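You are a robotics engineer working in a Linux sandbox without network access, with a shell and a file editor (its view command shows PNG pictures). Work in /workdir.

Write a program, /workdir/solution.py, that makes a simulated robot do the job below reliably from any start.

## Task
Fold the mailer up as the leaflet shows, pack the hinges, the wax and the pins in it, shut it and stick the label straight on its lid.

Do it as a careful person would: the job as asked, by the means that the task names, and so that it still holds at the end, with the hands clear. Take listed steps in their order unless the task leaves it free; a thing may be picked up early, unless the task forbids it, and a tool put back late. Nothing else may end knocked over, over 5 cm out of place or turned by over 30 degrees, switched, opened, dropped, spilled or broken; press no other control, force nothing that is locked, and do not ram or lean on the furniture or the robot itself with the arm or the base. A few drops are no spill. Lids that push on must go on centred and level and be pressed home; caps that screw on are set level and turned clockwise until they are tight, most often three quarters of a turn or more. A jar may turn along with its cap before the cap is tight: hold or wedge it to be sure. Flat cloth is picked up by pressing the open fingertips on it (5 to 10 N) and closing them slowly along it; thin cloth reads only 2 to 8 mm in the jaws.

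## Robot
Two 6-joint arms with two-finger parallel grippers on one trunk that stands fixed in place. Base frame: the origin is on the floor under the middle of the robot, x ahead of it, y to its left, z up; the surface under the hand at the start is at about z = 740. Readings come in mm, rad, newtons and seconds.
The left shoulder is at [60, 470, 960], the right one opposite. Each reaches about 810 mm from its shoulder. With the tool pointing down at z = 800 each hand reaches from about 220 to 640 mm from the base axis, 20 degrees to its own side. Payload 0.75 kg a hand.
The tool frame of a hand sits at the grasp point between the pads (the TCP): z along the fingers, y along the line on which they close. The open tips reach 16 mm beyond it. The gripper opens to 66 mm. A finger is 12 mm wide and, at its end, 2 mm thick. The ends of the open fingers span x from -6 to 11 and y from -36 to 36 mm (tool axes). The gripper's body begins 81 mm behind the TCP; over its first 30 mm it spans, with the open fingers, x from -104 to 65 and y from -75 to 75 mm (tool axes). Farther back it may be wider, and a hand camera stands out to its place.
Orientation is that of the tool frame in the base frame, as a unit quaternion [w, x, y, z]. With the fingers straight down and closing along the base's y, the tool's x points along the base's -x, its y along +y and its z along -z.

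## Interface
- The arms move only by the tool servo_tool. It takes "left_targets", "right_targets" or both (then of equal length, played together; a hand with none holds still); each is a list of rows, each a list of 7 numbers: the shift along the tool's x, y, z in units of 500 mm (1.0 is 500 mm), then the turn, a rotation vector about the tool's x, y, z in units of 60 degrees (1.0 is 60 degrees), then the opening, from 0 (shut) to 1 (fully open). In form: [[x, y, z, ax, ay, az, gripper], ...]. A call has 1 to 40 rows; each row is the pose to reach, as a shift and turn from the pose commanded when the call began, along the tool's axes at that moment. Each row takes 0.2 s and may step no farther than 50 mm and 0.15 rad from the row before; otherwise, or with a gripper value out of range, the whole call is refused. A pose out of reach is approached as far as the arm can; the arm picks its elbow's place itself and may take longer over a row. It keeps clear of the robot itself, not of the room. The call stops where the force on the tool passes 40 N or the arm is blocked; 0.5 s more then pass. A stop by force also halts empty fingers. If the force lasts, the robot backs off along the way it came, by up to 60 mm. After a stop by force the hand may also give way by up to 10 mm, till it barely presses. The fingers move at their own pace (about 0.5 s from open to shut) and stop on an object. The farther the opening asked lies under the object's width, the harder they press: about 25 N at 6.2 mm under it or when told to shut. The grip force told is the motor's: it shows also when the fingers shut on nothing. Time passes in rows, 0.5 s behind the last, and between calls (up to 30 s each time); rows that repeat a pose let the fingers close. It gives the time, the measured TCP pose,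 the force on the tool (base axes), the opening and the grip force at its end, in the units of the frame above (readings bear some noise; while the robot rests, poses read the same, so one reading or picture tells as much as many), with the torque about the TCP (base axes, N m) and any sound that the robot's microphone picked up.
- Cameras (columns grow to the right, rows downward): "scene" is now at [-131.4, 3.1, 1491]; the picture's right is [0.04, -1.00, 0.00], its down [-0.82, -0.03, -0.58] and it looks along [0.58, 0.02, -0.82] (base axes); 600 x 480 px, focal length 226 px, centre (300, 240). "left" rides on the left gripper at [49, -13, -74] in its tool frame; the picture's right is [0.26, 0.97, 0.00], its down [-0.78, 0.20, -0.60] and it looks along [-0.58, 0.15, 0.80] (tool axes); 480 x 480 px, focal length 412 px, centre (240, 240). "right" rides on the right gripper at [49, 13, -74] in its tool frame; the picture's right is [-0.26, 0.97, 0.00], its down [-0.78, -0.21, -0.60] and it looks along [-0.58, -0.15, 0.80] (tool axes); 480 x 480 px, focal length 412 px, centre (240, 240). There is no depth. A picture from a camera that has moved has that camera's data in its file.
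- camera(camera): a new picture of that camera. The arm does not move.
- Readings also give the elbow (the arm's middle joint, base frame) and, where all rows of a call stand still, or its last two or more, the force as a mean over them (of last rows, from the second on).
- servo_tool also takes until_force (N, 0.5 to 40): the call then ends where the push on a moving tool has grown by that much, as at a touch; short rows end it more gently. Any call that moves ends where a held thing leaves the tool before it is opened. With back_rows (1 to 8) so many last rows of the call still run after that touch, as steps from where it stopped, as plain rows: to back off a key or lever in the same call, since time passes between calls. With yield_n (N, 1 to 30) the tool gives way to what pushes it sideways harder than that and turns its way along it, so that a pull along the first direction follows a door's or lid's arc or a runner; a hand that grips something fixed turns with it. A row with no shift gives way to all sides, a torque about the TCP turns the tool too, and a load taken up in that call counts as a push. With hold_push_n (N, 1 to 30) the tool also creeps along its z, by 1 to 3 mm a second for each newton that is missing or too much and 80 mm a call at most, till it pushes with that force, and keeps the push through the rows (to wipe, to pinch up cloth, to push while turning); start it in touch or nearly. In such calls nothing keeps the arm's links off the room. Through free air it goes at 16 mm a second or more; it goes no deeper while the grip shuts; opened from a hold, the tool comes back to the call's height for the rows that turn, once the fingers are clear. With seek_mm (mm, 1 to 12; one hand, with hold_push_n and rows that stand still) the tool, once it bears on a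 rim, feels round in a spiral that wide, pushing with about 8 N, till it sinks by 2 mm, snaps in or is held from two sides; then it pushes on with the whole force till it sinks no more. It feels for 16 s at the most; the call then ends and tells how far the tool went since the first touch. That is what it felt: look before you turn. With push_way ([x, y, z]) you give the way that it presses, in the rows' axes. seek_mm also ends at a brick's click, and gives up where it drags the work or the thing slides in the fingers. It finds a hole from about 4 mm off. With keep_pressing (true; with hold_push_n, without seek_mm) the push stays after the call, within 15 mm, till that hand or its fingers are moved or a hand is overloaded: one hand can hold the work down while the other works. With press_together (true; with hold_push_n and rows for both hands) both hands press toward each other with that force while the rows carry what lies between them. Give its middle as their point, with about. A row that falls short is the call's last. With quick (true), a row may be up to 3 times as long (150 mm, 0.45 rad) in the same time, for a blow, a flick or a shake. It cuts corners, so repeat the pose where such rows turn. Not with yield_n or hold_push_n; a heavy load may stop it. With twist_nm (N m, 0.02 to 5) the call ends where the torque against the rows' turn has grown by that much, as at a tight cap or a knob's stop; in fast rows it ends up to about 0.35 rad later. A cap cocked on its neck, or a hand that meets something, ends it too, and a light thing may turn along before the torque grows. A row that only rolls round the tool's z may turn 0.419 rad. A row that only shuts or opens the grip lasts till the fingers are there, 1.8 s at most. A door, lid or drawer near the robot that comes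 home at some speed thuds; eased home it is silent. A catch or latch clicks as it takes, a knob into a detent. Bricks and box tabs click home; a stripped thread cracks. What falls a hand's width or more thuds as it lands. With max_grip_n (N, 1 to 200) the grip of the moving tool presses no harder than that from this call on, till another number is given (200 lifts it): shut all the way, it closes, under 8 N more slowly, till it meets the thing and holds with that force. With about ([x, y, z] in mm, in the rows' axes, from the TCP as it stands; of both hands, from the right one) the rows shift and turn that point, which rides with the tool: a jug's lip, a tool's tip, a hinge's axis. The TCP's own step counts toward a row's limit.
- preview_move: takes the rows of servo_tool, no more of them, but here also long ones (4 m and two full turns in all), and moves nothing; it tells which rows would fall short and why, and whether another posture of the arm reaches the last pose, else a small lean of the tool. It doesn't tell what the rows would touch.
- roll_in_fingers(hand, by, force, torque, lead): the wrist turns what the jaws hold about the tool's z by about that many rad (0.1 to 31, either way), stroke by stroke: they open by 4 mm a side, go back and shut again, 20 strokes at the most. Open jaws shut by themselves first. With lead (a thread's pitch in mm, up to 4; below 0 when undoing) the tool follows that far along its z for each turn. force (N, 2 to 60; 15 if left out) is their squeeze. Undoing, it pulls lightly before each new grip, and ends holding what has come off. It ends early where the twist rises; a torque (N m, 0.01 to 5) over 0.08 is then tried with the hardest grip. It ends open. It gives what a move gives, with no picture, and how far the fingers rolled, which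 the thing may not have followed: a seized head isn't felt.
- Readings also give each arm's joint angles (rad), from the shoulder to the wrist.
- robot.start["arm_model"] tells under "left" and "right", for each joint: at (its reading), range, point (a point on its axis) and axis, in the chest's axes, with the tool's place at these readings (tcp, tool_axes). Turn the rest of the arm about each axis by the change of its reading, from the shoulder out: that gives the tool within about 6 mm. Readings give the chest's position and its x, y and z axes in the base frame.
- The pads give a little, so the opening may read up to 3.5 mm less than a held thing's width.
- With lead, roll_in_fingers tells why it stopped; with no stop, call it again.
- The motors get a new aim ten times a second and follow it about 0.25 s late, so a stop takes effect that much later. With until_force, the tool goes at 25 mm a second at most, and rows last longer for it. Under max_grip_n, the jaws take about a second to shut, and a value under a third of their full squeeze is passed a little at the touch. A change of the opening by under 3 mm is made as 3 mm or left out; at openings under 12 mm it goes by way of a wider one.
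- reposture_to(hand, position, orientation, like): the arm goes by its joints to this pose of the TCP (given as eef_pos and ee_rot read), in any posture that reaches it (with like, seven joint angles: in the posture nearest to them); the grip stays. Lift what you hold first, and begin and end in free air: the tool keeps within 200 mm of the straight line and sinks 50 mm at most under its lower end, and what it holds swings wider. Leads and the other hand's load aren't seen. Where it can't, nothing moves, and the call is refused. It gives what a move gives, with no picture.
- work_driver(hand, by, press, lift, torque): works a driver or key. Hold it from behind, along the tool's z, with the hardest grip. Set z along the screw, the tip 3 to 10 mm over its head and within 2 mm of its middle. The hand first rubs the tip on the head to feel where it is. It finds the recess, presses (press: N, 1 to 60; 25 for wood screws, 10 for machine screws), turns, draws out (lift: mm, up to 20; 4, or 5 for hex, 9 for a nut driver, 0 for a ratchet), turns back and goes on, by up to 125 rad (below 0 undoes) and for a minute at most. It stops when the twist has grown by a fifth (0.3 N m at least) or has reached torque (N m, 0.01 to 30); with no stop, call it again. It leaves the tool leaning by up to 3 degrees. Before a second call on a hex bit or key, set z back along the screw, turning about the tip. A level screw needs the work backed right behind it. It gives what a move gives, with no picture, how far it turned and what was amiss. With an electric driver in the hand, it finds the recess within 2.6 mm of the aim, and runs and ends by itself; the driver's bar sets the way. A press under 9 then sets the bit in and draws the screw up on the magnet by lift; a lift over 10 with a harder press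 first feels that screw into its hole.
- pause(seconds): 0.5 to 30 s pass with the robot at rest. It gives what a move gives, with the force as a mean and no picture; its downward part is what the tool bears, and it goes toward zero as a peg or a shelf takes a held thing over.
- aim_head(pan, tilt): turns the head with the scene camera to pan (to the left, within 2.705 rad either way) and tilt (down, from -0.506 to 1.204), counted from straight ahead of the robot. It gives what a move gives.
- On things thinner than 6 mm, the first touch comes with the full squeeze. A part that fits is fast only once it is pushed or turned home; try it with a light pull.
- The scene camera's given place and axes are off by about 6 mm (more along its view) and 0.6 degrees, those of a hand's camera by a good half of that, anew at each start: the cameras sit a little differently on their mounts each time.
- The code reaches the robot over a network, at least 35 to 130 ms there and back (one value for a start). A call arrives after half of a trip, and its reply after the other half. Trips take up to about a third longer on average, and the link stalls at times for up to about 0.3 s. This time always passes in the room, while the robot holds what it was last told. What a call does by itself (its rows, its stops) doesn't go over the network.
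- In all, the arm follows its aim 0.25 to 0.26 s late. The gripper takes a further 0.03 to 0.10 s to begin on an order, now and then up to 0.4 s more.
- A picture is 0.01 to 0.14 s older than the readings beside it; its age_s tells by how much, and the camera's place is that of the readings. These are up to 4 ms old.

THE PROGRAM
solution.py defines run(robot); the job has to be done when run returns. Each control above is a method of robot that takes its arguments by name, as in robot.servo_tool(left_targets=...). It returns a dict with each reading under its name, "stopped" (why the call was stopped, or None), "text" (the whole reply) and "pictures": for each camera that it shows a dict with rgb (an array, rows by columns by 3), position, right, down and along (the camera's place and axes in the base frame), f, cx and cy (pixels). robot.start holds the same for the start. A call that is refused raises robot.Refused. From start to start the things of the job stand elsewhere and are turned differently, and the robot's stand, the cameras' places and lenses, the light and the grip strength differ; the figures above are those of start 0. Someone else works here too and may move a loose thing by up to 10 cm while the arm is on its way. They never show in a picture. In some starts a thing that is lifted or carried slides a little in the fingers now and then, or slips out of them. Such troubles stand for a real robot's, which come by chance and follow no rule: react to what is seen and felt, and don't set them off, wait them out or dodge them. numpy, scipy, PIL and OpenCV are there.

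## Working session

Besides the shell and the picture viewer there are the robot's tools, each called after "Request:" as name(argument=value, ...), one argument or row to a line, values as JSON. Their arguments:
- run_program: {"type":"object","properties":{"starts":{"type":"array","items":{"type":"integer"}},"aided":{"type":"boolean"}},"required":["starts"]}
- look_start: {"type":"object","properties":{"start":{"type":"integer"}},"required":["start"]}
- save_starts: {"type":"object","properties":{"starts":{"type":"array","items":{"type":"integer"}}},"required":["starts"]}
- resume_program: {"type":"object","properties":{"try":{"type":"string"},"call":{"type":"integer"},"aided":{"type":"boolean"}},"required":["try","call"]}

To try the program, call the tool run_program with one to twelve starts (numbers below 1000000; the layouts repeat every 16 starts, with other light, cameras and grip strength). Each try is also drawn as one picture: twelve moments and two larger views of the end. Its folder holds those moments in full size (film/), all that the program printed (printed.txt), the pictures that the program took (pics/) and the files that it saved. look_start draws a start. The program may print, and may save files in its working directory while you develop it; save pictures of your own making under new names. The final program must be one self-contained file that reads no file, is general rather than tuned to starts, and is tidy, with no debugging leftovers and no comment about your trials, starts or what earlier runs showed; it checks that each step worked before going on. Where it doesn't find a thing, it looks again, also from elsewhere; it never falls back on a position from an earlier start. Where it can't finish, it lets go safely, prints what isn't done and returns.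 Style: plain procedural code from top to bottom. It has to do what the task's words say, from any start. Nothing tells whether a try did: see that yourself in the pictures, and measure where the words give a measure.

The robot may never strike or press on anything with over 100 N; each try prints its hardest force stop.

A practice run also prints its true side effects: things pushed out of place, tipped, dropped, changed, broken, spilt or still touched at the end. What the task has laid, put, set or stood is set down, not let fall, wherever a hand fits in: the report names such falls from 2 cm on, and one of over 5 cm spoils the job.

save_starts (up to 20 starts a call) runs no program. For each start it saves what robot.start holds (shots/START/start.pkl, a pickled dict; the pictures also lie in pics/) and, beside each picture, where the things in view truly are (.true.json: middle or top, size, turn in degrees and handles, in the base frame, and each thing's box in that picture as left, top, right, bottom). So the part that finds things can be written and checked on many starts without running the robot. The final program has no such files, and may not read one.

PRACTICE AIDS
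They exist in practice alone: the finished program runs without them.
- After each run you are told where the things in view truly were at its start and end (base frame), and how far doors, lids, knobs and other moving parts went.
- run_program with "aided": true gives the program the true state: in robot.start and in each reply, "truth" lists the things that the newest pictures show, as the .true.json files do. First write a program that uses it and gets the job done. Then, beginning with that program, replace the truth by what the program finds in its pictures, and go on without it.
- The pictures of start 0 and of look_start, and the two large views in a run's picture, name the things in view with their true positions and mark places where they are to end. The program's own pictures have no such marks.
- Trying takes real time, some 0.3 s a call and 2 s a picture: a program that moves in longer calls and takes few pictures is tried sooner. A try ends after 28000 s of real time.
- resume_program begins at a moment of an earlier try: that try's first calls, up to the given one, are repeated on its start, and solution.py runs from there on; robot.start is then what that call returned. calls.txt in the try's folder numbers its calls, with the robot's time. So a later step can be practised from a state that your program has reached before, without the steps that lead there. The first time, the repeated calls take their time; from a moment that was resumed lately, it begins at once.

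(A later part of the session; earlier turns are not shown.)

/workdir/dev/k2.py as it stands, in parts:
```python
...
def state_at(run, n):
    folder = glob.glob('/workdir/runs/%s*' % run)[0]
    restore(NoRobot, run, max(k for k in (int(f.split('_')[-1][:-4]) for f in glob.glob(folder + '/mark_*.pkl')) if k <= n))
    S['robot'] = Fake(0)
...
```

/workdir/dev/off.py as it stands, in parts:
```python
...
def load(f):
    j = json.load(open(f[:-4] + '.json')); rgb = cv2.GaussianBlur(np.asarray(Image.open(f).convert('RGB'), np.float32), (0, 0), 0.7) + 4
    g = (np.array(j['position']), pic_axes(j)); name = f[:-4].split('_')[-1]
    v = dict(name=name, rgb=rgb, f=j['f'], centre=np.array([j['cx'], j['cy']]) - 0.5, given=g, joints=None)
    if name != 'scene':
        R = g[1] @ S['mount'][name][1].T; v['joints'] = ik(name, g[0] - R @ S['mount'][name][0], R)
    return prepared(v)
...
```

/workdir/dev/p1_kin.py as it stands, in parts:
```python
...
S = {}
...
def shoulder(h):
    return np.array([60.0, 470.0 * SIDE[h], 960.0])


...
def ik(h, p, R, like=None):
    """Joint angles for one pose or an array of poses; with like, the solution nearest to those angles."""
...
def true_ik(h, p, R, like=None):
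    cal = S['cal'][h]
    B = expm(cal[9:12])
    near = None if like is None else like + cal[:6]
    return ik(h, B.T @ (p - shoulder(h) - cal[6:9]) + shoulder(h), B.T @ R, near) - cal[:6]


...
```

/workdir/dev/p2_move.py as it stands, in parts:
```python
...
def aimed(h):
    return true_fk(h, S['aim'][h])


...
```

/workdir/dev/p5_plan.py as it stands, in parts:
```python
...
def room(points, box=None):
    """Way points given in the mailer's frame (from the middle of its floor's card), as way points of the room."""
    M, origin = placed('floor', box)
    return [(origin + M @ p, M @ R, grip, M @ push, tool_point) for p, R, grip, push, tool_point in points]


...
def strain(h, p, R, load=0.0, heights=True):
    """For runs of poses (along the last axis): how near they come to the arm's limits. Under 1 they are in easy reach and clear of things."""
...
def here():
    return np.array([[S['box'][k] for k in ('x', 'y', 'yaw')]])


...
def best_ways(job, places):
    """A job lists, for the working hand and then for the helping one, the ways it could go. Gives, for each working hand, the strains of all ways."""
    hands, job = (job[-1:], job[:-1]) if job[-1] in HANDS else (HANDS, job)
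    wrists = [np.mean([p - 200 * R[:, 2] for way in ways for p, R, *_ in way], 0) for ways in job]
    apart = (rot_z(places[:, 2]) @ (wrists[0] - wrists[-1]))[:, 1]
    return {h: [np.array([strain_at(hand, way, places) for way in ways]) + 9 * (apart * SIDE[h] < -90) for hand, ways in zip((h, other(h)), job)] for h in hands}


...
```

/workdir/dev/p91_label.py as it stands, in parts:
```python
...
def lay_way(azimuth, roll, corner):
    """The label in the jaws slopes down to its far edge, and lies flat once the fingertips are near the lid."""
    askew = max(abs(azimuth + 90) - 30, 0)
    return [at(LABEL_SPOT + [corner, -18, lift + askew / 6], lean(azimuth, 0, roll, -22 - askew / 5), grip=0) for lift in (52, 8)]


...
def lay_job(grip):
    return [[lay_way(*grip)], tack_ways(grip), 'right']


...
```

View /workdir/runs/122_start68/film.png

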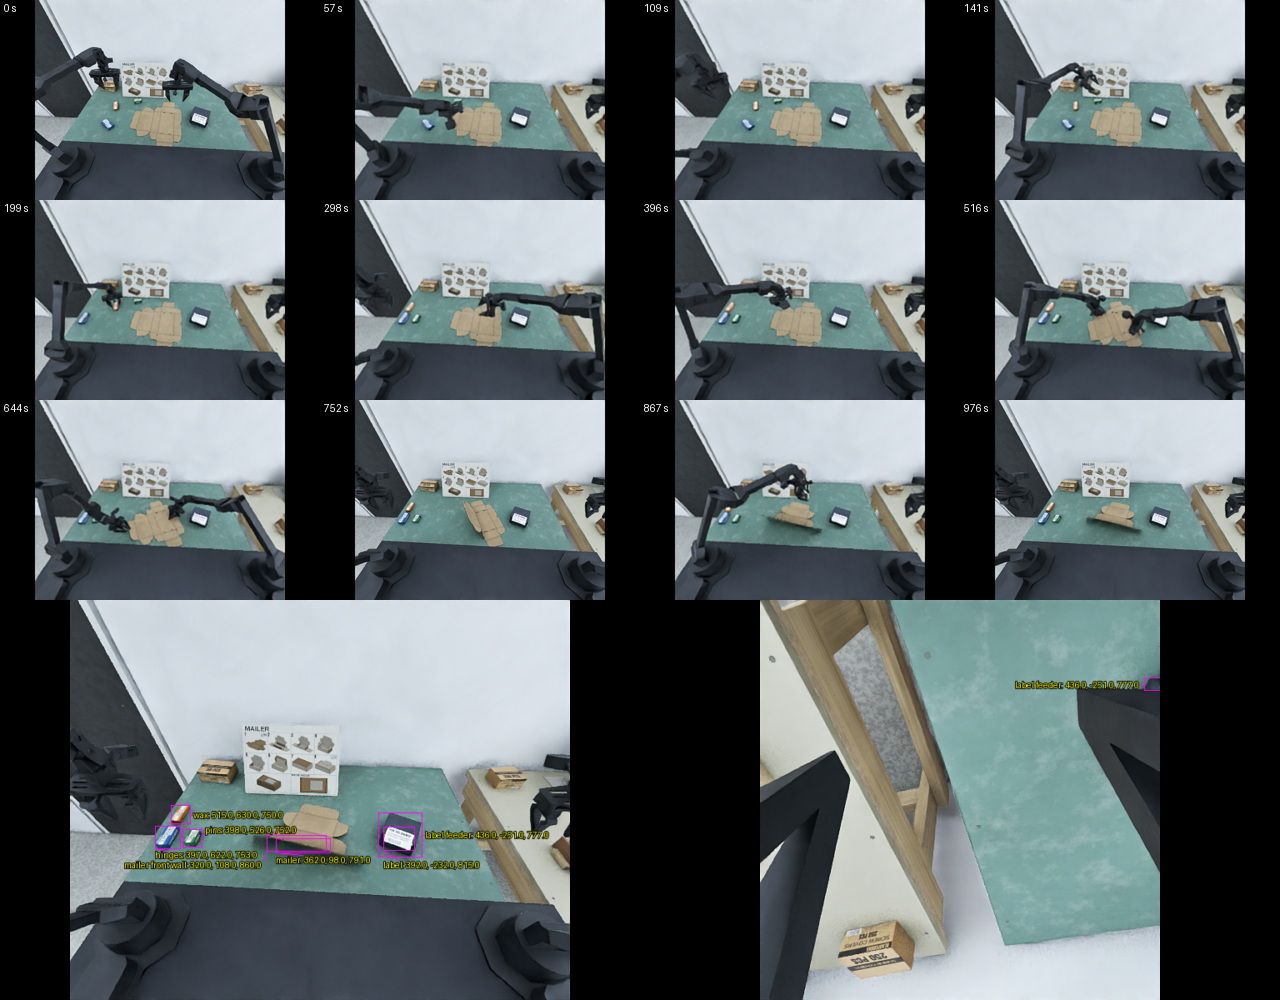

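```bash
cd /workdir; awk '$1>=1452 && $1<=1560' runs/122_start72/log.txt | cut -c1-170 | sed 's/  */ /g'; echo; grep -E 'winL|FOLD_WING' runs/122_start72/log.txt; grep -E ' seen ' runs/122_start72/log.txt | tail -14 | cut -c1-150
```

```text
1452 seen l [ 4.2 -7.3 -0.4] 2 (414 5 -67) front:89 back:91 tuck:61 i-:97 w-:79 i+?96 w+:90 
1452 TUCK_IN ['lid'] t=3763
1452 by right 0.64
1460 w t r [ 0 32 167] [ 0 0 -1] F [-6 9 0] g0/19 l [-62 101 129] [-3 1 -2] F [-1 -1 1] g66/0 | [-8 -1] 0 lid4 tuck62 w-79 w+90
1462 w t r [ 1 5 158] [1 1 0] F [-5 7 0] g0/19 l [-62 101 129] [-3 1 -2] F [-1 0 1] g66/0 | [-8 -1] 0 lid17 tuck62 w-79 w+90
1464 w t r [ 1 -19 144] [1 2 3] F [-3 6 -2] g0/19 l [-62 101 129] [-3 1 -3] F [-1 0 1] g66/0 | [-8 -1] 0 lid25 tuck74 w-80 w+90
1466 w t r [ -2 -42 119] [-2 -1 0] F [-3 4 -1] g0/19 l [-62 101 129] [-3 1 -3] F [-1 -1 1] g66/0 | [-8 -1] 0 lid3 tuck64 w-80 w+90
1467 stroke 1N r e [-2 -1 0] F [-3 4 -1] g 0 19 (414 5 -67) front:89 back:91 tuck:64 i-:97 w-:80 i+?96 w+:90
1469 w m r [ -2 -42 119] [-2 -1 0] F [-4 4 -1] g0/19 l [-6 48 78] [-3 5 3] F [-7 -4 3] g66/0 | [ -7 -23] 2 lid12 tuck63 w-80 w+90
1474 w m r [ -2 -42 119] [-2 -2 1] F [-3 2 -1] g0/19 l [ 1 42 70] [-3 6 2] F [-7 -3 2] g66/0 | [ -5 -33] 2 lid9 tuck63 w-80 w+90
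1476 w m r [ 0 -62 113] [ 0 -1 -1] F [-4 5 -3] g0/19 l [ 2 42 71] [-3 6 2] F [-6 -2 2] g66/0 | [ -5 -33] 2 lid9 tuck63 w-80 w+90
1478 w t r [ 1 -51 96] [ 1 1 -1] F [0 0 2] g0/18 l [ 2 42 71] [-2 6 2] F [-6 -3 2] g66/0 | [ -5 -33] 2 lid9 tuck63 w-80 w+90
1480 w t r [ 1 -51 96] [ 1 1 -1] F [-1 1 2] g0/19 l [ 4 39 71] [0 4 3] F [-3 0 2] g66/0 | [ -5 -36] 2 lid9 tuck63 w-80 w+90
1482 w t r [ -1 -43 90] [-1 0 0] F [ 3 -3 3] g0/19 l [ 3 37 68] [-2 2 -1] F [-7 -3 3] g66/0 | [ -5 -38] 1 lid8 tuck63 w-80 w+90
1484 w t r [ -1 -31 88] [-1 0 1] F [ 3 -3 2] g0/19 l [ 4 38 67] [ 0 2 -1] F [-1 0 2] g66/0 | [ -5 -38] 1 lid8 tuck63 w-80 w+90
1486 w t r [ -1 -36 78] [-1 1 1] F [0 1 2] g0/19 l [ 3 33 63] [-1 0 -3] F [ 9 6 -2] g66/0 | [ -4 -46] 1 lid8 tuck63 w-80 w+90
1488 w t r [ -1 -42 71] [-1 1 0] F [0 1 2] g0/18 l [ 3 30 63] [-1 -1 -1] F [ 8 6 -4] g66/0 | [ -4 -51] 1 lid8 tuck63 w-80 w+90
1490 w t r [ 0 -46 67] [0 0 1] F [-1 1 2] g0/19 l [ 4 29 63] [0 0 2] F [ 7 6 -2] g66/0 | [ -4 -55] 0 lid7 tuck63 w-80 w+90
1492 w t r [ 0 -78 91] [0 0 1] F [-3 3 -3] g0/18 l [ 3 30 62] [-1 1 0] F [ 4 3 -1] g66/0 | [ -4 -55] 0 lid4 tuck63 w-80 w+90
1494 w t r [ 0 -78 91] [0 0 1] F [-3 4 -3] g0/19 l [ 2 32 56] [-2 5 -2] F [ 7 5 -3] g66/0 | [ -4 -57] 2 lid8 tuck63 w-80 w+90
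1496 w t r [ 0 -79 91] [0 0 1] F [-3 3 -3] g0/19 l [ 3 25 52] [-1 0 -1] F [ 7 4 -2] g66/0 | [ -3 -66] 5 lid12 tuck63 w-80 w+90
1497 stroke 1N l e [-1 0 -1] F [ 7 4 -2] g 66 0 (356 -25 -62) front:89 back:91 lid:12 tuck:63 i-:97 w-:80 i+?96 w+:90
1499 w m r [ 0 -79 91] [0 0 2] F [-3 3 -3] g0/18 l [-14 31 74] [-1 1 -3] F [ 6 4 -2] g66/0 | [ -4 -68] 6 lid4 tuck63 w-80 w+90
1505 seen r [-20.1 -16.8 0.3] 2 (354 -25 -61) front:89 back:90 tuck:56 i-:97 w-:80 i+:96 w+:90 | lid-25 tuck+23
1505 TUCK_IN ['lid'] t=3874
1505 by right 0.95
1514 w t r [ 2 95 156] [ 2 0 -2] F [-4 10 0] g0/19 l [-34 108 139] [-1 -1 -1] F [ 0 -1 2] g66/0 | [-5 26] 0 lid-1 tuck56 w-80 w+90
1516 w t r [ 2 45 165] [2 1 1] F [-2 7 -1] g0/19 l [-34 108 138] [-1 -1 -2] F [-1 -1 1] g66/0 | [-5 26] 0 lid12 tuck56 w-80 w+90
1518 w t r [ 0 -2 150] [0 1 2] F [-1 5 0] g0/19 l [-34 108 138] [-1 -1 -2] F [ 0 -2 1] g66/0 | [-5 26] 0 lid25 tuck64 w-80 w+90
1520 w t r [ -1 -36 117] [-1 2 4] F [0 1 1] g0/19 l [-34 108 138] [-1 -1 -2] F [-1 -1 1] g66/0 | [-4 27] 0 lid2 tuck64 w-80 w+90
1522 w t r [ 1 -39 109] [ 1 -1 -4] F [ 0 -1 1] g0/19 l [-34 108 138] [-1 -1 -2] F [0 0 1] g66/0 | [-4 27] 0 lid2 tuck64 w-80 w+90
1524 w t r [ -1 -41 109] [-1 -3 -4] F [-1 2 -2] g0/18 l [-34 108 137] [-1 -1 -3] F [-1 0 1] g66/0 | [-4 27] 0 lid2 tuck64 w-80 w+90
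1526 w t r [ 1 -39 113] [ 1 -2 0] F [-1 2 -3] g0/19 l [-34 108 137] [-1 -1 -3] F [-1 -2 1] g66/0 | [-4 27] 0 lid2 tuck64 w-80 w+90
1527 stroke 5N r e [ 1 -2 0] F [-1 2 -3] g 0 19 (355 -25 -61) front:90 back:91 tuck:64 i-?97 w-:80 i+:96 w+:90
1529 w m r [ 1 -39 114] [ 1 -1 1] F [-2 1 -2] g0/20 l [ 0 43 77] [0 0 1] F [-8 -2 2] g66/0 | [-30 -33] 17 lid-2 tuck62 w-88 w+68
1534 w m r [ 0 -39 115] [ 0 -1 2] F [-1 1 -2] g0/19 l [ 4 36 69] [-1 1 1] F [-7 -2 2] g66/0 | [-29 -32] 16 lid-2 tuck62 w-89 w+65
1536 w m r [ -3 -58 106] [-3 0 2] F [-2 4 -1] g0/18 l [ 4 36 69] [-1 1 1] F [-6 -1 1] g66/0 | [-29 -30] 13 lid-3 tuck62 w-104 w+61
1538 w t r [ -5 -54 96] [-5 -3 -1] F [ 0 -2 3] g0/19 l [ 4 36 69] [0 1 1] F [-6 -2 2] g66/0 | [-30 -31] 14 lid-1 tuck62 w-103 w+59
1540 w t r [ 0 -42 89] [ 0 1 -1] F [ 1 -3 3] g0/19 l [ 4 36 69] [0 1 1] F [-5 -2 1] g66/0 | [-29 -31] 14 lid-4 tuck61 w-107 w+47
1542 w t r [ 1 -30 87] [ 1 1 -1] F [ 1 -4 2] g0/19 l [ 5 36 69] [0 1 1] F [-5 -1 1] g66/0 | [-26 -31] 17 lid-6 tuck61 w-107 w+45
1544 w t r [ 2 -35 77] [ 2 2 -1] F [0 0 2] g0/19 l [ 3 32 63] [-2 0 -2] F [ 9 2 -4] g66/0 | [-26 -31] 17 lid-6 tuck61 w-107 w+60
1546 w t r [ 2 -41 70] [ 2 1 -1] F [0 2 2] g0/19 l [ 4 31 62] [-1 1 -1] F [ 9 2 -3] g66/0 | [-27 -33] 15 lid-6 tuck61 w-108 w+71
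1548 w t r [ 2 -45 65] [ 2 1 -1] F [0 1 3] g0/19 l [ 3 28 60] [-1 0 0] F [ 9 3 -3] g66/0 | [-27 -35] 13 lid-6 tuck60 w-109 w+71
1550 w t r [ 23 -69 90] [0 0 0] F [-2 3 -4] g0/18 l [ 3 28 60] [-1 0 0] F [ 3 1 -3] g66/0 | [-28 -40] 7 lid-6 tuck60 w-111 w+70
1552 w t r [ 23 -69 90] [0 0 0] F [-2 3 -4] g0/18 l [ 5 25 57] [ 0 -1 0] F [ 9 2 -3] g66/0 | [-29 -41] 7 lid-6 tuck60 w-111 w+70
1554 w t r [ 23 -69 90] [ 0 -1 0] F [-1 3 -4] g0/19 l [ 5 23 53] [ 0 -1 1] F [ 8 2 -4] g66/0 | [-29 -41] 7 lid-6 tuck60 w-111 w+70
1555 stroke 1N l e [ 0 -1 1] F [ 8 2 -4] g 66 0 (284 -37 -54 t37) front:90 back:89 lid:-6 tuck:60 i-:97 w-:111 i+:96 w+:70
1557 w m r [ 23 -69 90] [ 0 -1 0] F [-1 2 -4] g0/19 l [-7 31 77] [-2 1 -2] F [ 8 1 -3] g66/0 | [-29 -41] 7 lid-6 tuck60 w-111 w+70
1559 ! None ['heard: thud, thud, thud, thud']

1109  FOLD_WING ['wing-', 'wing+'] t=2961
1193  FOLD_WING ['wing+'] t=3173
 920   seen l [ 4.1 -5.5 -0.5] 3 (405 199 83) front:85 back:72 lid:-33 tuck:18 fe-:88 be-:87 i-:16 fe+:86 be+:86 i+:19 | t-+16 i--19
 934   seen l [ 4.9 -5.2 -0. ] 3 (399 201 82) front:85 back:83 lid:-33 tuck:18 fe-:88 be-:87 i-:16 fe+:86 be+:86 i+?19 | t-+16 i--19
1014  seen l [ 4.3 -6.8 -0.9] 3 (400 202 82) front:88 back:88 lid:-32 tuck:18 i-:97 fe+:86 be+:86 i+:19 
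1033   seen l [ 5.6 -5.8 -0.4] 2 (419 229 -105) front:88 back:88 lid:-32 tuck:18 i-:97 fe+:86 be+:86 i+:19 
1109  seen l [ 5.4 -6.6 -1.1] 3 (424 229 -106) front:89 back:89 lid:-32 tuck:18 i-:97 i+:96 
1127   seen l [ 4.5 -7.2 -0.7] 3 (466 53 151) front:89 back:89 lid:-32 tuck:18 i-:97 i+:96 
1193  seen l [ 4.8 -7.3 -0.6] 2 (465 56 151) front:89 back:90 lid:-34 tuck:18 i-:97 w-:79 i+:96 
1264  seen l [ 5.1 -7.7 -1.5] 2 (466 60 152) front:89 back:90 lid:-34 tuck:18 i-:97 w-:79 i+:96 w+:91 
1286   seen l [ 6.  -6.8 -0.3] 2 (465 248 165) front:89 back:90 lid:-32 tuck:18 i-:97 w-:79 i+:96 w+:91 
1363  seen l [ 5.8 -7.3 -0.1] 2 (465 248 165) front:89 back:90 lid:-32 tuck:18 i-:97 w-:79 i+:96 w+:91 
1381   seen l [ 3.7 -7.  -0.3] 2 (435 34 -75) front:89 back:90 lid:-32 tuck:18 i-:97 w-:79 i+:96 w+:90 
1400   seen r [ 6.  -2.5 -0.7] 2 (416 6 -67) front:89 back:90 lid:-32 tuck:18 i-:97 w-:79 i+:96 w+:90 
1452  seen l [ 4.2 -7.3 -0.4] 2 (414 5 -67) front:89 back:91 tuck:61 i-:97 w-:79 i+?96 w+:90 
1505  seen r [-20.1 -16.8   0.3] 2 (354 -25 -61) front:89 back:90 tuck:56 i-:97 w-:80 i+:96 w+:90 | lid-25 tuck+23
```

```bash
cd /workdir; awk '$1>=1127 && $1<=1193' runs/122_start72/log.txt | cut -c1-170 | sed 's/  */ /g; s/ F \[[^]]*\] g[0-9/]* |/ |/'; echo; awk '$1>=1340' runs/122_start75/log.txt | cut -c1-175 | sed 's/  */ /g' | grep -v -E '^[0-9]+ dab'
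```

```text
1127 seen l [ 4.5 -7.2 -0.7] 3 (466 53 151) front:89 back:89 lid:-32 tuck:18 i-:97 i+:96 
1127 by right 0.63
1138 grip r 2.2 23.7
1139 w j r [-121 91 114] [-1 0 1] F [-4 -6 0] g2/24 l [-1 11 3] [ 1 -2 -1] | [ 8 -6] 1 lid-34 w--1
1141 w t r [-118 82 122] [ 0 -1 3] F [3 5 1] g2/24 l [ 0 12 3] [ 1 -1 -1] | [ 8 -5] 1 lid-32 tuck18 w-18
1143 w t r [-113 73 127] [ 0 -2 3] F [3 6 3] g2/24 l [ 0 12 3] [ 1 -1 -1] | [ 8 -5] 1 lid-32 tuck18 w-38
1145 w t r [-104 68 130] [ 0 -2 3] F [3 6 2] g2/24 l [ 0 12 3] [ 1 -1 -1] | [ 8 -5] 1 lid-33 tuck18 w-58
1147 w t r [-93 66 132] [ 0 -2 3] F [2 3 2] g2/24 l [ 0 12 3] [ 1 -1 -1] | [ 8 -5] 1 lid-33 tuck18 w-78
1149 w t r [-81 67 132] [ 0 -3 2] F [-3 -9 1] g2/24 l [ 0 12 3] [ 1 -1 -1] | [ 8 -5] 1 lid-33 tuck18 w-99
1151 w t r [-71 73 129] [-1 -1 2] F [ -3 -10 3] g2/24 l [ 0 12 3] [ 1 -1 -1] | [ 8 -5] 1 lid-35 tuck18 w-120
1152 stroke 3N r e [-1 -1 2] F [ -3 -10 3] g 2 24 (466 54 151) front:89 back:88 lid:-35 tuck:18 i-:97 w-:120 i+:96
1155 w m r [-92 68 131] [1 0 1] F [1 4 0] g2/24 l [ 0 12 3] [ 1 -2 -1] | [ 8 -5] 1 lid-38 tuck18 w-80
1157 w j r [-92 69 131] [0 0 1] F [-1 -1 0] g24/0 l [ 0 12 3] [ 2 -1 -1] | [ 8 -5] 1 lid-34 tuck18 w-68
1159 w m r [-122 90 116] [1 0 2] F [3 5 1] g56/0 l [ 0 12 3] [ 2 -2 -1] | [ 8 -5] 1 lid-34 w-68
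1164 w t r [-107 89 114] [-4 2 -2] F [-4 -8 -3] g48/1 l [ 0 12 3] [ 2 -2 -1] | [ 8 -5] 1 lid-34 tuck18 w-72
1166 w t r [-94 87 116] [-7 3 -3] F [-6 -7 -2] g37/0 l [ 0 12 3] [ 2 -2 -1] | [ 8 -5] 1 lid-33 tuck18 w-99
1168 w t r [-91 86 116] [-4 3 -3] F [-4 -3 -4] g37/0 l [ 0 12 3] [ 2 -2 -1] | [ 8 -5] 1 lid-33 tuck18 w-105
1170 w t r [-80 83 121] [-5 -1 2] F [-5 -7 -2] g32/0 l [ 0 12 3] [ 2 -2 -1] | [ 8 -5] 1 lid-32 tuck18 w-128
1172 w t r [-64 83 120] [ 3 -2 2] F [-5 -6 -3] g25/1 l [ 0 12 3] [ 2 -2 -1] | [ 8 -5] 1 lid-36 tuck18 w-145
1174 w t r [-56 86 117] [ 6 -1 1] F [-4 -6 0] g16/1 l [ 0 12 3] [ 2 -2 -1] | [ 8 -5] 1 lid-36 tuck18 w-160
1176 w t r [-57 87 118] [ 5 -1 2] F [-2 -5 -2] g16/0 l [ 0 12 3] [ 2 -2 -1] | [ 8 -5] 1 lid-36 tuck18 w-161
1178 w t r [-57 86 118] [ 5 -1 2] F [ 0 -2 0] g16/1 l [ 0 12 3] [ 2 -2 -1] | [ 8 -5] 1 lid-36 tuck18 w-160
1180 w t r [-58 86 118] [ 4 -2 2] F [ 1 -1 1] g16/1 l [ 0 12 3] [ 2 -2 -1] | [ 8 -5] 1 lid-35 tuck18 w-160
1182 w t r [-58 86 118] [ 4 -1 2] F [ 0 -1 2] g16/1 l [ 0 12 3] [ 2 -2 -1] | [ 8 -5] 1 lid-36 tuck18 w-160
1183 stroke 1N r e [ 4 -1 2] F [ 0 -1 2] g 16 1 (466 54 151) front:89 back:90 lid:-36 tuck:18 i-:97 w-:160 i+:96
1186 w m r [-103 85 120] [ 0 -3 4] F [3 4 3] g48/0 l [ 0 11 3] [ 2 -2 -1] | [ 8 -5] 1 lid-37 tuck18 w-80
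1193 seen l [ 4.8 -7.3 -0.6] 2 (465 56 151) front:89 back:90 lid:-34 tuck:18 i-:97 w-:79 i+:96 
1193 FOLD_WING ['wing+'] t=3173
1193 by right 0.80

1340 w t r [ 1 -33 85] [ 1 -1 -2] F [ 1 -9 2] g0/21 l [ 6 41 69] [1 6 1] F [-4 0 3] g66/0 | [-2 9] 0 lid50 tuck113 w-92 w+92
1342 w t r [ 1 -33 85] [ 1 -1 -2] F [ 0 -6 2] g0/21 l [ 7 40 69] [2 6 2] F [0 3 2] g66/0 | [-2 9] 0 lid50 tuck114 w-92 w+92
1344 w t r [ 2 -32 86] [ 2 -1 -2] F [ 0 -7 1] g0/22 l [ 7 41 70] [2 6 2] F [0 4 3] g66/0 | [-3 10] 0 lid50 tuck115 w-92 w+92
1346 w t r [ 2 -32 86] [ 2 0 -1] F [ 0 -6 2] g0/20 l [ 7 40 70] [2 6 2] F [0 2 3] g66/0 | [-3 10] 0 lid50 tuck115 w-92 w+92
1348 w t r [ 1 -31 87] [ 1 0 -1] F [ 1 -6 2] g0/21 l [ 7 40 69] [2 6 2] F [4 4 3] g66/0 | [-3 10] 0 lid50 tuck116 w-92 w+92
1350 w t r [ -1 -38 78] [-1 -1 0] F [ 0 -2 3] g0/21 l [ 4 38 67] [-1 6 2] F [ 9 4 -1] g66/0 | [-3 10] 0 lid56 tuck110 w-92 w+92
1352 w t r [ -1 -38 77] [-1 -1 0] F [ 1 -2 3] g0/21 l [ 4 37 67] [0 5 2] F [-1 5 2] g66/0 | [-2 9] 0 lid56 tuck110 w-92 w+92
1354 w t r [ 0 -43 71] [ 0 -1 0] F [ 0 -2 2] g0/21 l [ 8 32 64] [3 2 1] F [0 5 0] g66/0 | [0 6] -1 lid62 tuck109 w-92 w+92
1356 w t r [ 0 -46 66] [0 0 0] F [ 0 -2 2] g0/20 l [ 8 30 62] [3 1 2] F [ 2 4 -1] g66/0 | [0 5] -1 lid68 tuck105 w-92 w+92
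1358 w t r [-12 -75 88] [ 2 0 -1] F [-1 4 -4] g0/20 l [ 6 31 62] [1 3 2] F [3 0 1] g66/0 | [-1 5] -1 lid68 tuck103 w-92 w+92
1360 w t r [-12 -76 88] [ 2 0 -1] F [-1 4 -3] g0/21 l [ 5 31 56] [0 5 0] F [2 2 1] g66/0 | [-1 5] -1 lid78 tuck99 w-92 w+92
1362 w t r [-12 -76 89] [ 2 -1 -1] F [-1 5 -4] g0/21 l [ 5 31 51] [1 6 0] F [-8 4 5] g66/0 | [-1 5] -1 lid88 tuck92 w-92 w+92
1364 w t r [-12 -76 89] [ 2 -1 -1] F [ 0 4 -4] g0/21 l [ 5 29 52] [0 4 0] F [-4 2 4] g66/0 | [-1 5] -1 lid88 tuck92 w-92 w+92
1366 w t r [-12 -76 89] [ 2 -1 -1] F [ 0 3 -3] g0/21 l [ 6 26 52] [1 1 0] F [-4 3 5] g66/0 | [-1 5] -1 lid88 tuck92 w-92 w+92
1367 stroke 6N l e [1 1 0] F [-4 3 5] g 66 0 (424 -1 -38) front:89 back:91 lid:88 tuck:92 i-?95 w-:92 i+:92 w+:92
1369 w m r [-12 -76 89] [ 2 -1 -1] F [ 0 3 -3] g0/21 l [-7 31 76] [-1 0 -3] F [ 8 -1 -2] g66/0 | [-2 4] -1 lid88 tuck91 w-92 w+92
1374 seen r [ 1.8 -1.2 -0.1] 2 (423 0 -38) front:89 back:91 lid:88 tuck:91 i-:95 w-:92 i+:92 w+:92 | tuck+10 w-+7
1374 PRESS_LID t=3694
1374 by right 0.10
1377 w t r [ 1 -30 85] [ 1 -1 -2] F [-1 1 2] g0/24 | [-2 0] 0 lid88 tuck91 w-92 w+92
1379 w t r [ -1 -38 65] [-1 -5 -7] F [0 1 3] g0/23 | [-2 0] 0 lid88 tuck91 w-92 w+92
1381 w t r [ 0 -37 66] [ 0 -4 -6] F [ 0 0 -3] g0/23 | [-2 0] 0 lid88 tuck91 w-92 w+92
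1383 w t r [ -1 -40 54] [-1 -5 -3] F [0 2 4] g0/23 | [-2 0] 0 lid90 tuck89 w-92 w+92
1385 w t r [ -1 -39 53] [-1 -4 -4] F [ 1 -5 7] g0/23 | [-2 0] 0 lid92 tuck88 w-92 w+92
1387 w t r [ -1 -36 54] [-1 -1 -3] F [ 0 -2 0] g0/24 | [-2 0] 0 lid92 tuck88 w-92 w+92
1389 w t r [ -1 -36 55] [-1 -1 -2] F [ 0 0 -1] g0/24 | [-2 0] 0 lid92 tuck88 w-92 w+92
1390 stroke 1N r e [-1 -1 -2] F [ 0 0 -1] g 0 24 (423 0 -38) front:89 back:91 lid:92 tuck:88 i-:95 w-:92 i+?92 w+:92
1395 seen r [ 2.8 0.2 -0.1] 2 (423 0 -38) front:89 back:91 lid:92 tuck:88 i-:95 w-:92 i+:92 w+:92 | tuck-5 w-+7
1395 STICK_LABEL t=3732
1399 label [ 287.3 -236.6 -71.9] (array([ 0.3, -1.6]), np.float64(0.1)) 1
1399 peel (-30, -90, 35) (np.float64(1.0222266750153313), 42, 110)
1408 grip r 0.0 30.1
1419 label off [10.5 20. 0. ] -18.5 ('label', array([31.9, 16. , 95. ]), -13, 37)
1420 ! None ['right hand out of reach, approached as far as the arm can: row 9 (row 9: joint 2 at its end (1 is at the shoulder); short by 3.0 mm and 0.07 rad)']
1421 label off [3. 4.7 0. ] -5.9 ('label', array([26. , 2.5, 85. ]), -1, 35)
1422 ! None ['right hand out of reach, approached as far as the arm can: row 1 (row 1: joint 2 at its end (1 is at the shoulder); short by 4.0 mm and 0.017 rad)']
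1423 label off [2.3 4.2 0. ] -5.8 ('label', array([25.2, 1.9, 85. ]), -1, 35)
1424 ! None ['right hand out of reach, approached as far as the arm can: row 1 (row 1: joint 2 at its end (1 is at the shoulder); short by 3.0 mm and 0.017 rad)']
1425 label off [0.6 2.3 0. ] -5.6 ('label', array([22.8, 0. , 83. ]), -2, 32)
1426 ! None ['right hand out of reach, approached as far as the arm can: row 1 (row 1: joint 2 at its end (1 is at the shoulder); short by 4.0 mm and 0.017 rad)']
1427 label off [0.2 1.5 0. ] -5.6 ('label', array([22. , -0.6, 82. ]), -2, 31)
1428 ! None ['right hand out of reach, approached as far as the arm can: row 1 (row 1: joint 2 at its end (1 is at the shoulder); short by 4.0 mm and 0.017 rad)']
1429 label off [-0.7 0.4 0. ] -5.5 ('label', array([20.6, -0.4, 81. ]), -2, 30)
1430 ! None ['right hand out of reach, approached as far as the arm can: row 1 (row 1: joint 2 at its end (1 is at the shoulder); short by 4.0 mm and 0.017 rad)']
1431 label off [-1.5 -1.1 0. ] -5.2 ('label', array([19. , -1.6, 80. ]), -2, 28)
1432 ! None ['right hand out of reach, approached as far as the arm can: row 1 (row 1: joint 2 at its end (1 is at the shoulder); short by 4.0 mm and 0.017 rad)']
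1433 label off [-1.8 -1.3 0. ] -5.1 ('label', array([19.7, -2.4, 80. ]), -2, 28)
1434 ! None ['right hand out of reach, approached as far as the arm can: row 1 (row 1: joint 2 at its end (1 is at the shoulder); short by 4.0 mm and 0.017 rad)']
1435 label off [-3.1 -3.3 0. ] -5.0 ('label', array([18.1, -3.6, 78. ]), -2, 26)
1436 ! None ['right hand out of reach, approached as far as the arm can: row 1 (row 1: joint 2 at its end (1 is at the shoulder); short by 5.0 mm and 0.017 rad)']
1436 TACK_LABEL t=3846
1436 by right 9.00
1442 tack l [19. 11. 57.] ('label', array([19.5, -3.8, 79. ]), -10, 64)
1444 tack l [-14. 25. 66.] ('label', array([15.1, -4.7, 77. ]), -2, 25)
1446 tack l [-16. 26. 55.] ('label', array([12.9, -5.1, 77. ]), 8, 44)
1448 tack l [55. 27. 67.] ('label', array([14.5, -3.9, 77. ]), -2, 25)
1450 tack l [53. 30. 55.] ('label', array([14.9, -6.1, 77. ]), -1, 24)
1452 tack l [20. 14. 64.] ('label', array([15.1, -4.7, 78. ]), 0, 32)
1454 tack l [18. 14. 54.] ('label', array([14.3, -5.3, 78. ]), 1, 31)
1456 ! None ['right hand out of reach, approached as far as the arm can: row 5 (row 5: joint 2 at its end (1 is at the shoulder); short by 5.0 mm and 0.0 rad)']
1457 tack r [ 68. -35. 94.] ('label', array([ 28.5, -23.4, 77. ]), 20, 28)
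1464 snap share 0.25
1475 label off [-4.5 4.9 0. ] 1.1 ('label', array([21.6, 1.6, 91. ]), 8, 38)
1480 label off [ 5.8 -10.1 0. ] 9.2 ('label', array([21.1, -2.6, 68. ]), 10, 3)
1485 label off [ 7.5 -10.5 0. ] 9.3 ('label', array([20.6, -3.2, 68. ]), 10, 3)
1490 label off [ 8.4 -10.2 0. ] 9.8 ('label', array([20.2, -4.3, 68. ]), 9, 3)
1495 label off [ 8.4 -9.5 0. ] 9.9 ('label', array([19.8, -4.8, 68. ]), 9, 3)
1500 label off [ 8.8 -9.3 0. ] 10.0 ('label', array([19.5, -4.6, 68. ]), 9, 3)
1505 label off [ 5.3 -0.3 0. ] 0.5 ('label', array([20.6, -5.2, 68. ]), 10, 3)
1510 label off [1.2 3.3 0. ] -1.5 ('label', array([20.6, -5.8, 68. ]), 9, 3)
1515 label off [-1. 1.3 0. ] -0.5 ('label', array([21.6, -5.9, 67. ]), 9, 3)
1515 TACK_LABEL t=4130
1515 by right 9.00
1521 tack l [20. 11. 55.] ('label', array([21.6, -5.9, 67. ]), 9, 3)
1523 tack l [-15. 27. 65.] ('label', array([21.7, -4.9, 67. ]), 9, 3)
1525 tack l [-17. 26. 55.] ('label', array([21.7, -4.9, 67. ]), 9, 3)
1527 tack l [56. 29. 68.] ('label', array([21.7, -4.9, 67. ]), 10, 3)
1529 tack l [55. 29. 64.] ('label', array([21.7, -4.9, 67. ]), 10, 3)
1531 tack l [21. 13. 65.] ('label', array([21.6, -5.3, 67. ]), 9, 3)
1533 tack l [18. 13. 55.] ('label', array([21.6, -5.3, 67. ]), 9, 3)
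1536 tack r [ 68. -50. 74.] ('label', array([20.5, -4.9, 71. ]), 9, 10)
1541 snap share 0.265625
1553 snap share 0.15625
1553 label off [ 0.7 -3.8 0. ] -0.1 ('label', array([-71.9, 72.3, 31. ]), -180, 120)
1555 ! stopped in row 1 (right hand): the force on the tool passed its limit at 40 N (the readings are from after the stop); the commanded pose is now the measured one []
1555 X settle stopped in row 1 (right hand): the force on the tool passed its limit at 40 N (the readings are from after the stop); the commanded pose is now the measured on
1557 snap share 0.3125
1557 label off [ 0.5 -5.4 0. ] 0.3 ('label', array([-65.7, 68.7, 32. ]), -180, 114)
1562 snap share 0.40625
1562 label off [-18.8 25.4 0. ] -22.9 ('label', array([-65.7, 68.7, 32. ]), -180, 114)
1566 snap share 0.3125
1566 label off [ 0.1 -0.7 0. ] 0.3 ('label', array([-65.7, 68.7, 32. ]), -180, 114)
1566 TACK_LABEL t=4318
1566 by right 9.00
1568 tack l [ 35. 17. 203.] ('label', array([-65.7, 68.7, 32. ]), -180, 114)
1575 tack l [20. 12. 57.] ('label', array([-64.7, 68.7, 32. ]), -180, 114)
1577 tack l [-15. 26. 66.] ('label', array([-58.5, 70. , 32. ]), 179, 114)
1579 tack l [-27. 21. 36.] ('label', array([-58.5, 70. , 32. ]), 179, 114)
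1581 tack l [56. 29. 69.] ('label', array([-93. , 65.7, 33. ]), -177, 110)
1583 tack l [55. 27. 56.] ('label', array([-92.1, 65.8, 33. ]), -177, 110)
1585 tack l [21. 14. 64.] ('label', array([-90. , 68.5, 33. ]), -178, 110)
1587 tack l [18. 14. 56.] ('label', array([-89.2, 69.7, 33. ]), -178, 110)
1590 tack r [130. -14. 129.] ('label', array([-89.2, 69.7, 33. ]), -178, 110)
1596 snap share 0.109375
1608 snap share 0.171875
1608 label off [ 0.6 -3.7 0. ] 0.1 ('label', array([-89.2, 69.7, 33. ]), -178, 110)
1610 ! stopped in row 1 (right hand): the force on the tool passed its limit at 40 N (the readings are from after the stop); the commanded pose is now the measured one []
1610 X settle stopped in row 1 (right hand): the force on the tool passed its limit at 40 N (the readings are from after the stop); the commanded pose is now the measured on
1612 snap share 0.203125
1612 label off [-0.3 -4.6 0. ] 0.5 ('label', array([-80.2, 62.7, 34. ]), -179, 106)
1617 snap share 0.1875
1617 label off [1.1 0.6 0. ] -0.5 ('label', array([-80.2, 62.7, 34. ]), -179, 106)
1617 TACK_LABEL t=4447
1617 by right 9.00
1619 tack l [ 36. 19. 203.] ('label', array([-80.2, 62.7, 34. ]), -179, 106)
1626 tack l [21. 12. 57.] ('label', array([-79.2, 62.8, 34. ]), -179, 106)
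1628 tack l [-14. 27. 64.] ('label', array([-79.4, 63.8, 34. ]), -179, 106)
1630 tack l [-27. 22. 36.] ('label', array([-79.4, 63.8, 34. ]), -179, 106)
1632 tack l [56. 29. 68.] ('label', array([-79.4, 63.8, 34. ]), -179, 106)
1634 tack l [54. 27. 57.] ('label', array([-77.4, 64. , 34. ]), -179, 106)
1636 tack l [23. 15. 67.] ('label', array([-71.9, 65. , 32. ]), 179, 113)
1638 tack l [20. 13. 57.] ('label', array([-71. , 66.1, 32. ]), 179, 113)
1641 tack r [ 93. -30. 131.] ('label', array([-71. , 66.1, 32. ]), 179, 113)
1648 snap share 0.265625
1648 X stick_label the label could not be laid on the lid
1648 BACK_OUT t=4528
1650 END t=4535 (459 -39 -94) front:91 back:91 lid:57 tuck:22 i-:95 w-:92 i+:92 w+:91 ('label', array([-69.9, 67.3, 32. ]), 178, 113)
```

```bash
cd /workdir; cat dev/k2.py | head -30; cat > dev/l9.py <<'E'
exec(open('/workdir/dev/k2.py').read().split("if __name__")[0])
def log(*a): pass
np.set_printoptions(precision=2, suppress=True)
st = pickle.load(open('/workdir/shots/0/start.pkl', 'rb'))
print([j['range'] for j in st['arm_model']['right']['joints']] if 'joints' in st['arm_model']['right'] else st['arm_model']['right'])
state_at('122_start75', 1436)
print(S['aim']['right'], aimed('right')[0], S['box']['x'], S['box']['y'], S['cal']['right'][:6] * 57.3)
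grip = (-30, -90, 35)
for p, R, *_ in room(lay_way(*grip)):
    w = p - 200 * R[:, 2] - shoulder('right'); print(strain('right', p[None], R[None]), ik('right', p, R), true_ik('right', p, R), p, w, np.hypot(*w[:2]))
print([part.round(2) for part in best_ways(lay_job(grip), here())['right']])
E
python dev/l9.py; sed -n 1425,1437p runs/122_start75/calls.txt | cut -c1-250; sed -n 68,147p dev/p1_kin.py
```

```text
import sys
exec(open('/workdir/dev/off.py').read())
np.set_printoptions(precision=2, suppress=True)
def state_at(run, n):
    folder = glob.glob('/workdir/runs/%s*' % run)[0]
    restore(NoRobot, run, max(k for k in (int(f.split('_')[-1][:-4]) for f in glob.glob(folder + '/mark_*.pkl')) if k <= n))
    S['robot'] = Fake(0)
def holds_here():
    return [(k[0], ''.join(h[0] for h in hs), round(float(s[0]), 2)) for k, hs, s in slide_holds(here()) if s[0] < 1.3]
if __name__ == '__main__':
  tiles = []
  for run, n in (('117_start32', 190), ('117_start42', 187), ('117_start40', 447), ('117_start36', 760), ('117_start38', 861)):
    state_at(run, n); print(run, here(), {k: round(v) for k, v in S['box'].items() if abs(v) > 2 and k in PANELS}); print('  ', holds_here())
    im = np.dstack([S['heights'].clip(0, 100) * 2.5, S['bulk'].clip(0, 100) * 2.5, S['table'] * 120]).astype(np.uint8).copy(); draw(im, S['box'], (255, 255, 255)); tiles.append(im[::-1, ::-1])
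    if run[-2:] in ('36', '38'): print('  roll', job_strain(roll_job('+'), GRID[::1, ::2, ::2].reshape(-1, 3)).min())
  montage(tiles, 3)
{'at': [1.10113, 0.60476, 0.0, 0.66846, 0.00035, 1.88583, 1.09572], 'range': [[-3.05433, 3.05433], [-1.81514, 1.22173], [0.0, 0.0], [0.03491, 3.10669], [-3.05433, 3.05433], [-1.8326, 2.19911], [-3.05433, 3.05433]], 'point': [[60.0, -470.0, -48.1], [60.0, -470.0, 0.0], [60.0, -470.0, 0.0], [159.4, -274.2, 213.0], [245.9, -103.7, 271.6], [289.2, -18.5, 300.9], [288.3, -20.1, 196.2]], 'axis': [[0.0, 0.0, 1.0], [-0.8917, 0.4526, 0.0], [0.0, 0.0, 0.0], [-0.8917, 0.4526, 0.0], [0.4327, 0.8525, 0.2933], [-0.8918, 0.4525, 0.0003], [-0.0082, -0.0154, -0.9998]], 'slides': [False, False, False, False, False, False, False], 'tcp': [287.6, -21.6, 101.2], 'tool_axes': [[-1.0, -0.0047, 0.0074], [-0.0048, 0.9999, -0.0154], [-0.0074, -0.0154, -0.9999]]}
[0.45 1.23 0.74 1.27 1.69 0.06] [457.29 -67.31 837.08] 422.32279966999886 -3.400764926565736 [ 0.34  0.06  0.39 -1.92 -0.49 -4.8 ]
9.0 [ 0.44  1.01  1.13  1.37  1.44 -0.13] [ 0.43  1.01  1.13  1.41  1.45 -0.04] [463.98 -63.56 857.94] [486.17 230.26 -55.11] 537.9381056217032
9.0 [ 0.44  1.12  1.08  1.38  1.43 -0.19] [ 0.43  1.12  1.08  1.42  1.44 -0.1 ] [463.98 -63.56 813.94] [486.17 230.26 -99.11] 537.9381056217032
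[array([[9.]]), array([[0.76],
       [0.77],
       [0.88],
       [0.86],
       [0.94],
       [0.93],
       [0.81],
       [0.82],
       [0.8 ],
       [1.22],
       [1.14],
       [1.1 ],
       [1.01],
       [0.95],
       [1.41],
       [9.  ],
       [1.55],
       [1.48]])]
1425 3287.2 s camera
1426 3288.1 s servo_tool
1427 3288.2 s camera
1428 3289.0 s servo_tool
1429 3289.1 s camera
1430 3290.0 s servo_tool
1431 3290.2 s camera
1432 3291.0 s servo_tool
1433 3291.1 s camera
1434 3292.2 s servo_tool
1435 3292.3 s camera
1436 3293.2 s servo_tool
1437 3297.2 s servo_tool
    return np.array([x, np.cross(z, x), z]).T


def shoulder(h):
    return np.array([60.0, 470.0 * SIDE[h], 960.0])


def fk(h, q):
    s = -SIDE[h]
    upper = rot_z(s * q[0]) @ rot_y(q[1])
    fore = upper @ rot_y(q[2])
    R = fore @ rot_z(s * q[3]) @ rot_y(q[4]) @ rot_z(s * q[5])
    return shoulder(h) + upper @ [59.55, 0, 300] + 300 * fore[:, 2] + 200 * R[:, 2], R


def ik(h, p, R, like=None):
    """Joint angles for one pose or an array of poses; with like, the solution nearest to those angles."""
    s = -SIDE[h]
    x, y, z = np.moveaxis(p - 200 * R[..., 2] - shoulder(h), -1, 0)
    upper, crank = np.hypot(59.55, 300), np.arctan2(59.55, 300)
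    bend = np.arccos(np.clip((x * x + y * y + z * z - upper ** 2 - 300 ** 2) / (600 * upper), -1, 1))
    waist = np.arctan2(y, x)
    lean = np.arctan2(np.hypot(x, y), z) - np.arctan2(300 * np.sin(bend), upper + 300 * np.cos(bend)) - crank
    W = (rot_z(waist) @ rot_y(lean + bend + crank)).swapaxes(-1, -2) @ R
    a, b, c = np.arctan2(W[..., 1, 2], W[..., 0, 2]), np.arccos(np.clip(W[..., 2, 2], -1, 1)), np.arctan2(W[..., 2, 1], -W[..., 2, 0])
    q = np.stack([s * waist, lean, bend + crank, s * a, b, s * c], -1)
    if like is None:
        return q
    both = [q, q * [1, 1, 1, 1, -1, 1] + [0, 0, 0, np.pi, 0, np.pi]]
    return min((like + wrap(x - like) for x in both), key=lambda x: np.abs(x - like).sum())


def true_fk(h, q, cal=None):
    """The tool's real pose at these joint readings; cal holds joint zeros, shoulder and camera mount errors."""
    cal = S['cal'][h] if cal is None else cal
    p, R = fk(h, q + cal[:6])
    B = expm(cal[9:12])
    return B @ (p - shoulder(h)) + shoulder(h) + cal[6:9], B @ R


def true_ik(h, p, R, like=None):
    cal = S['cal'][h]
    B = expm(cal[9:12])
    near = None if like is None else like + cal[:6]
    return ik(h, B.T @ (p - shoulder(h) - cal[6:9]) + shoulder(h), B.T @ R, near) - cal[:6]


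def read_pose(reply, h):
    w, x, y, z = reply[h + '_ee_rot']
    return np.array(reply[h + '_eef_pos'], float), Rot.from_quat([x, y, z, w]).as_matrix()


def joints(h, reply=None):
    reply = S['reply'] if reply is None else reply
    return ik(h, *read_pose(reply, h), np.array(reply[h + '_joint angles'])[JOINTS])


def where(h, point=TIP):
    p, R = true_fk(h, joints(h))
    return p + R @ point


def sag(q):
    """How far the arm's own weight bends its joints."""
    elbow, forearm = 0.06 * np.cos(q[1]) + 0.3 * np.sin(q[1]), 0.3 * np.sin(q[1] + q[2])
    return np.array([0.04, 1.25 + 15 * elbow + 3 * forearm, 0.87 + 3 * forearm, 0, 0, 0]) / STIFFNESS


def jacobian(h, q, point=np.zeros(3)):
    """How a point of the tool moves (mm) and the tool turns for each joint's radian."""
    s = -SIDE[h]
    upper = rot_z(s * q[0]) @ rot_y(q[1])
    fore = upper @ rot_y(q[2])
    rolled = fore @ rot_z(s * q[3])
    p, R = fk(h, q)
    elbow, wrist = shoulder(h) + upper @ [59.55, 0, 300], p - 200 * R[:, 2]
    axes = np.array([s * UP, upper[:, 1], upper[:, 1], s * fore[:, 2], rolled[:, 1], s * R[:, 2]])
    pivots = np.array([shoulder(h), shoulder(h), elbow, wrist, wrist, wrist])
    return np.vstack([np.cross(axes, p + R @ point - pivots).T, axes.T])
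```

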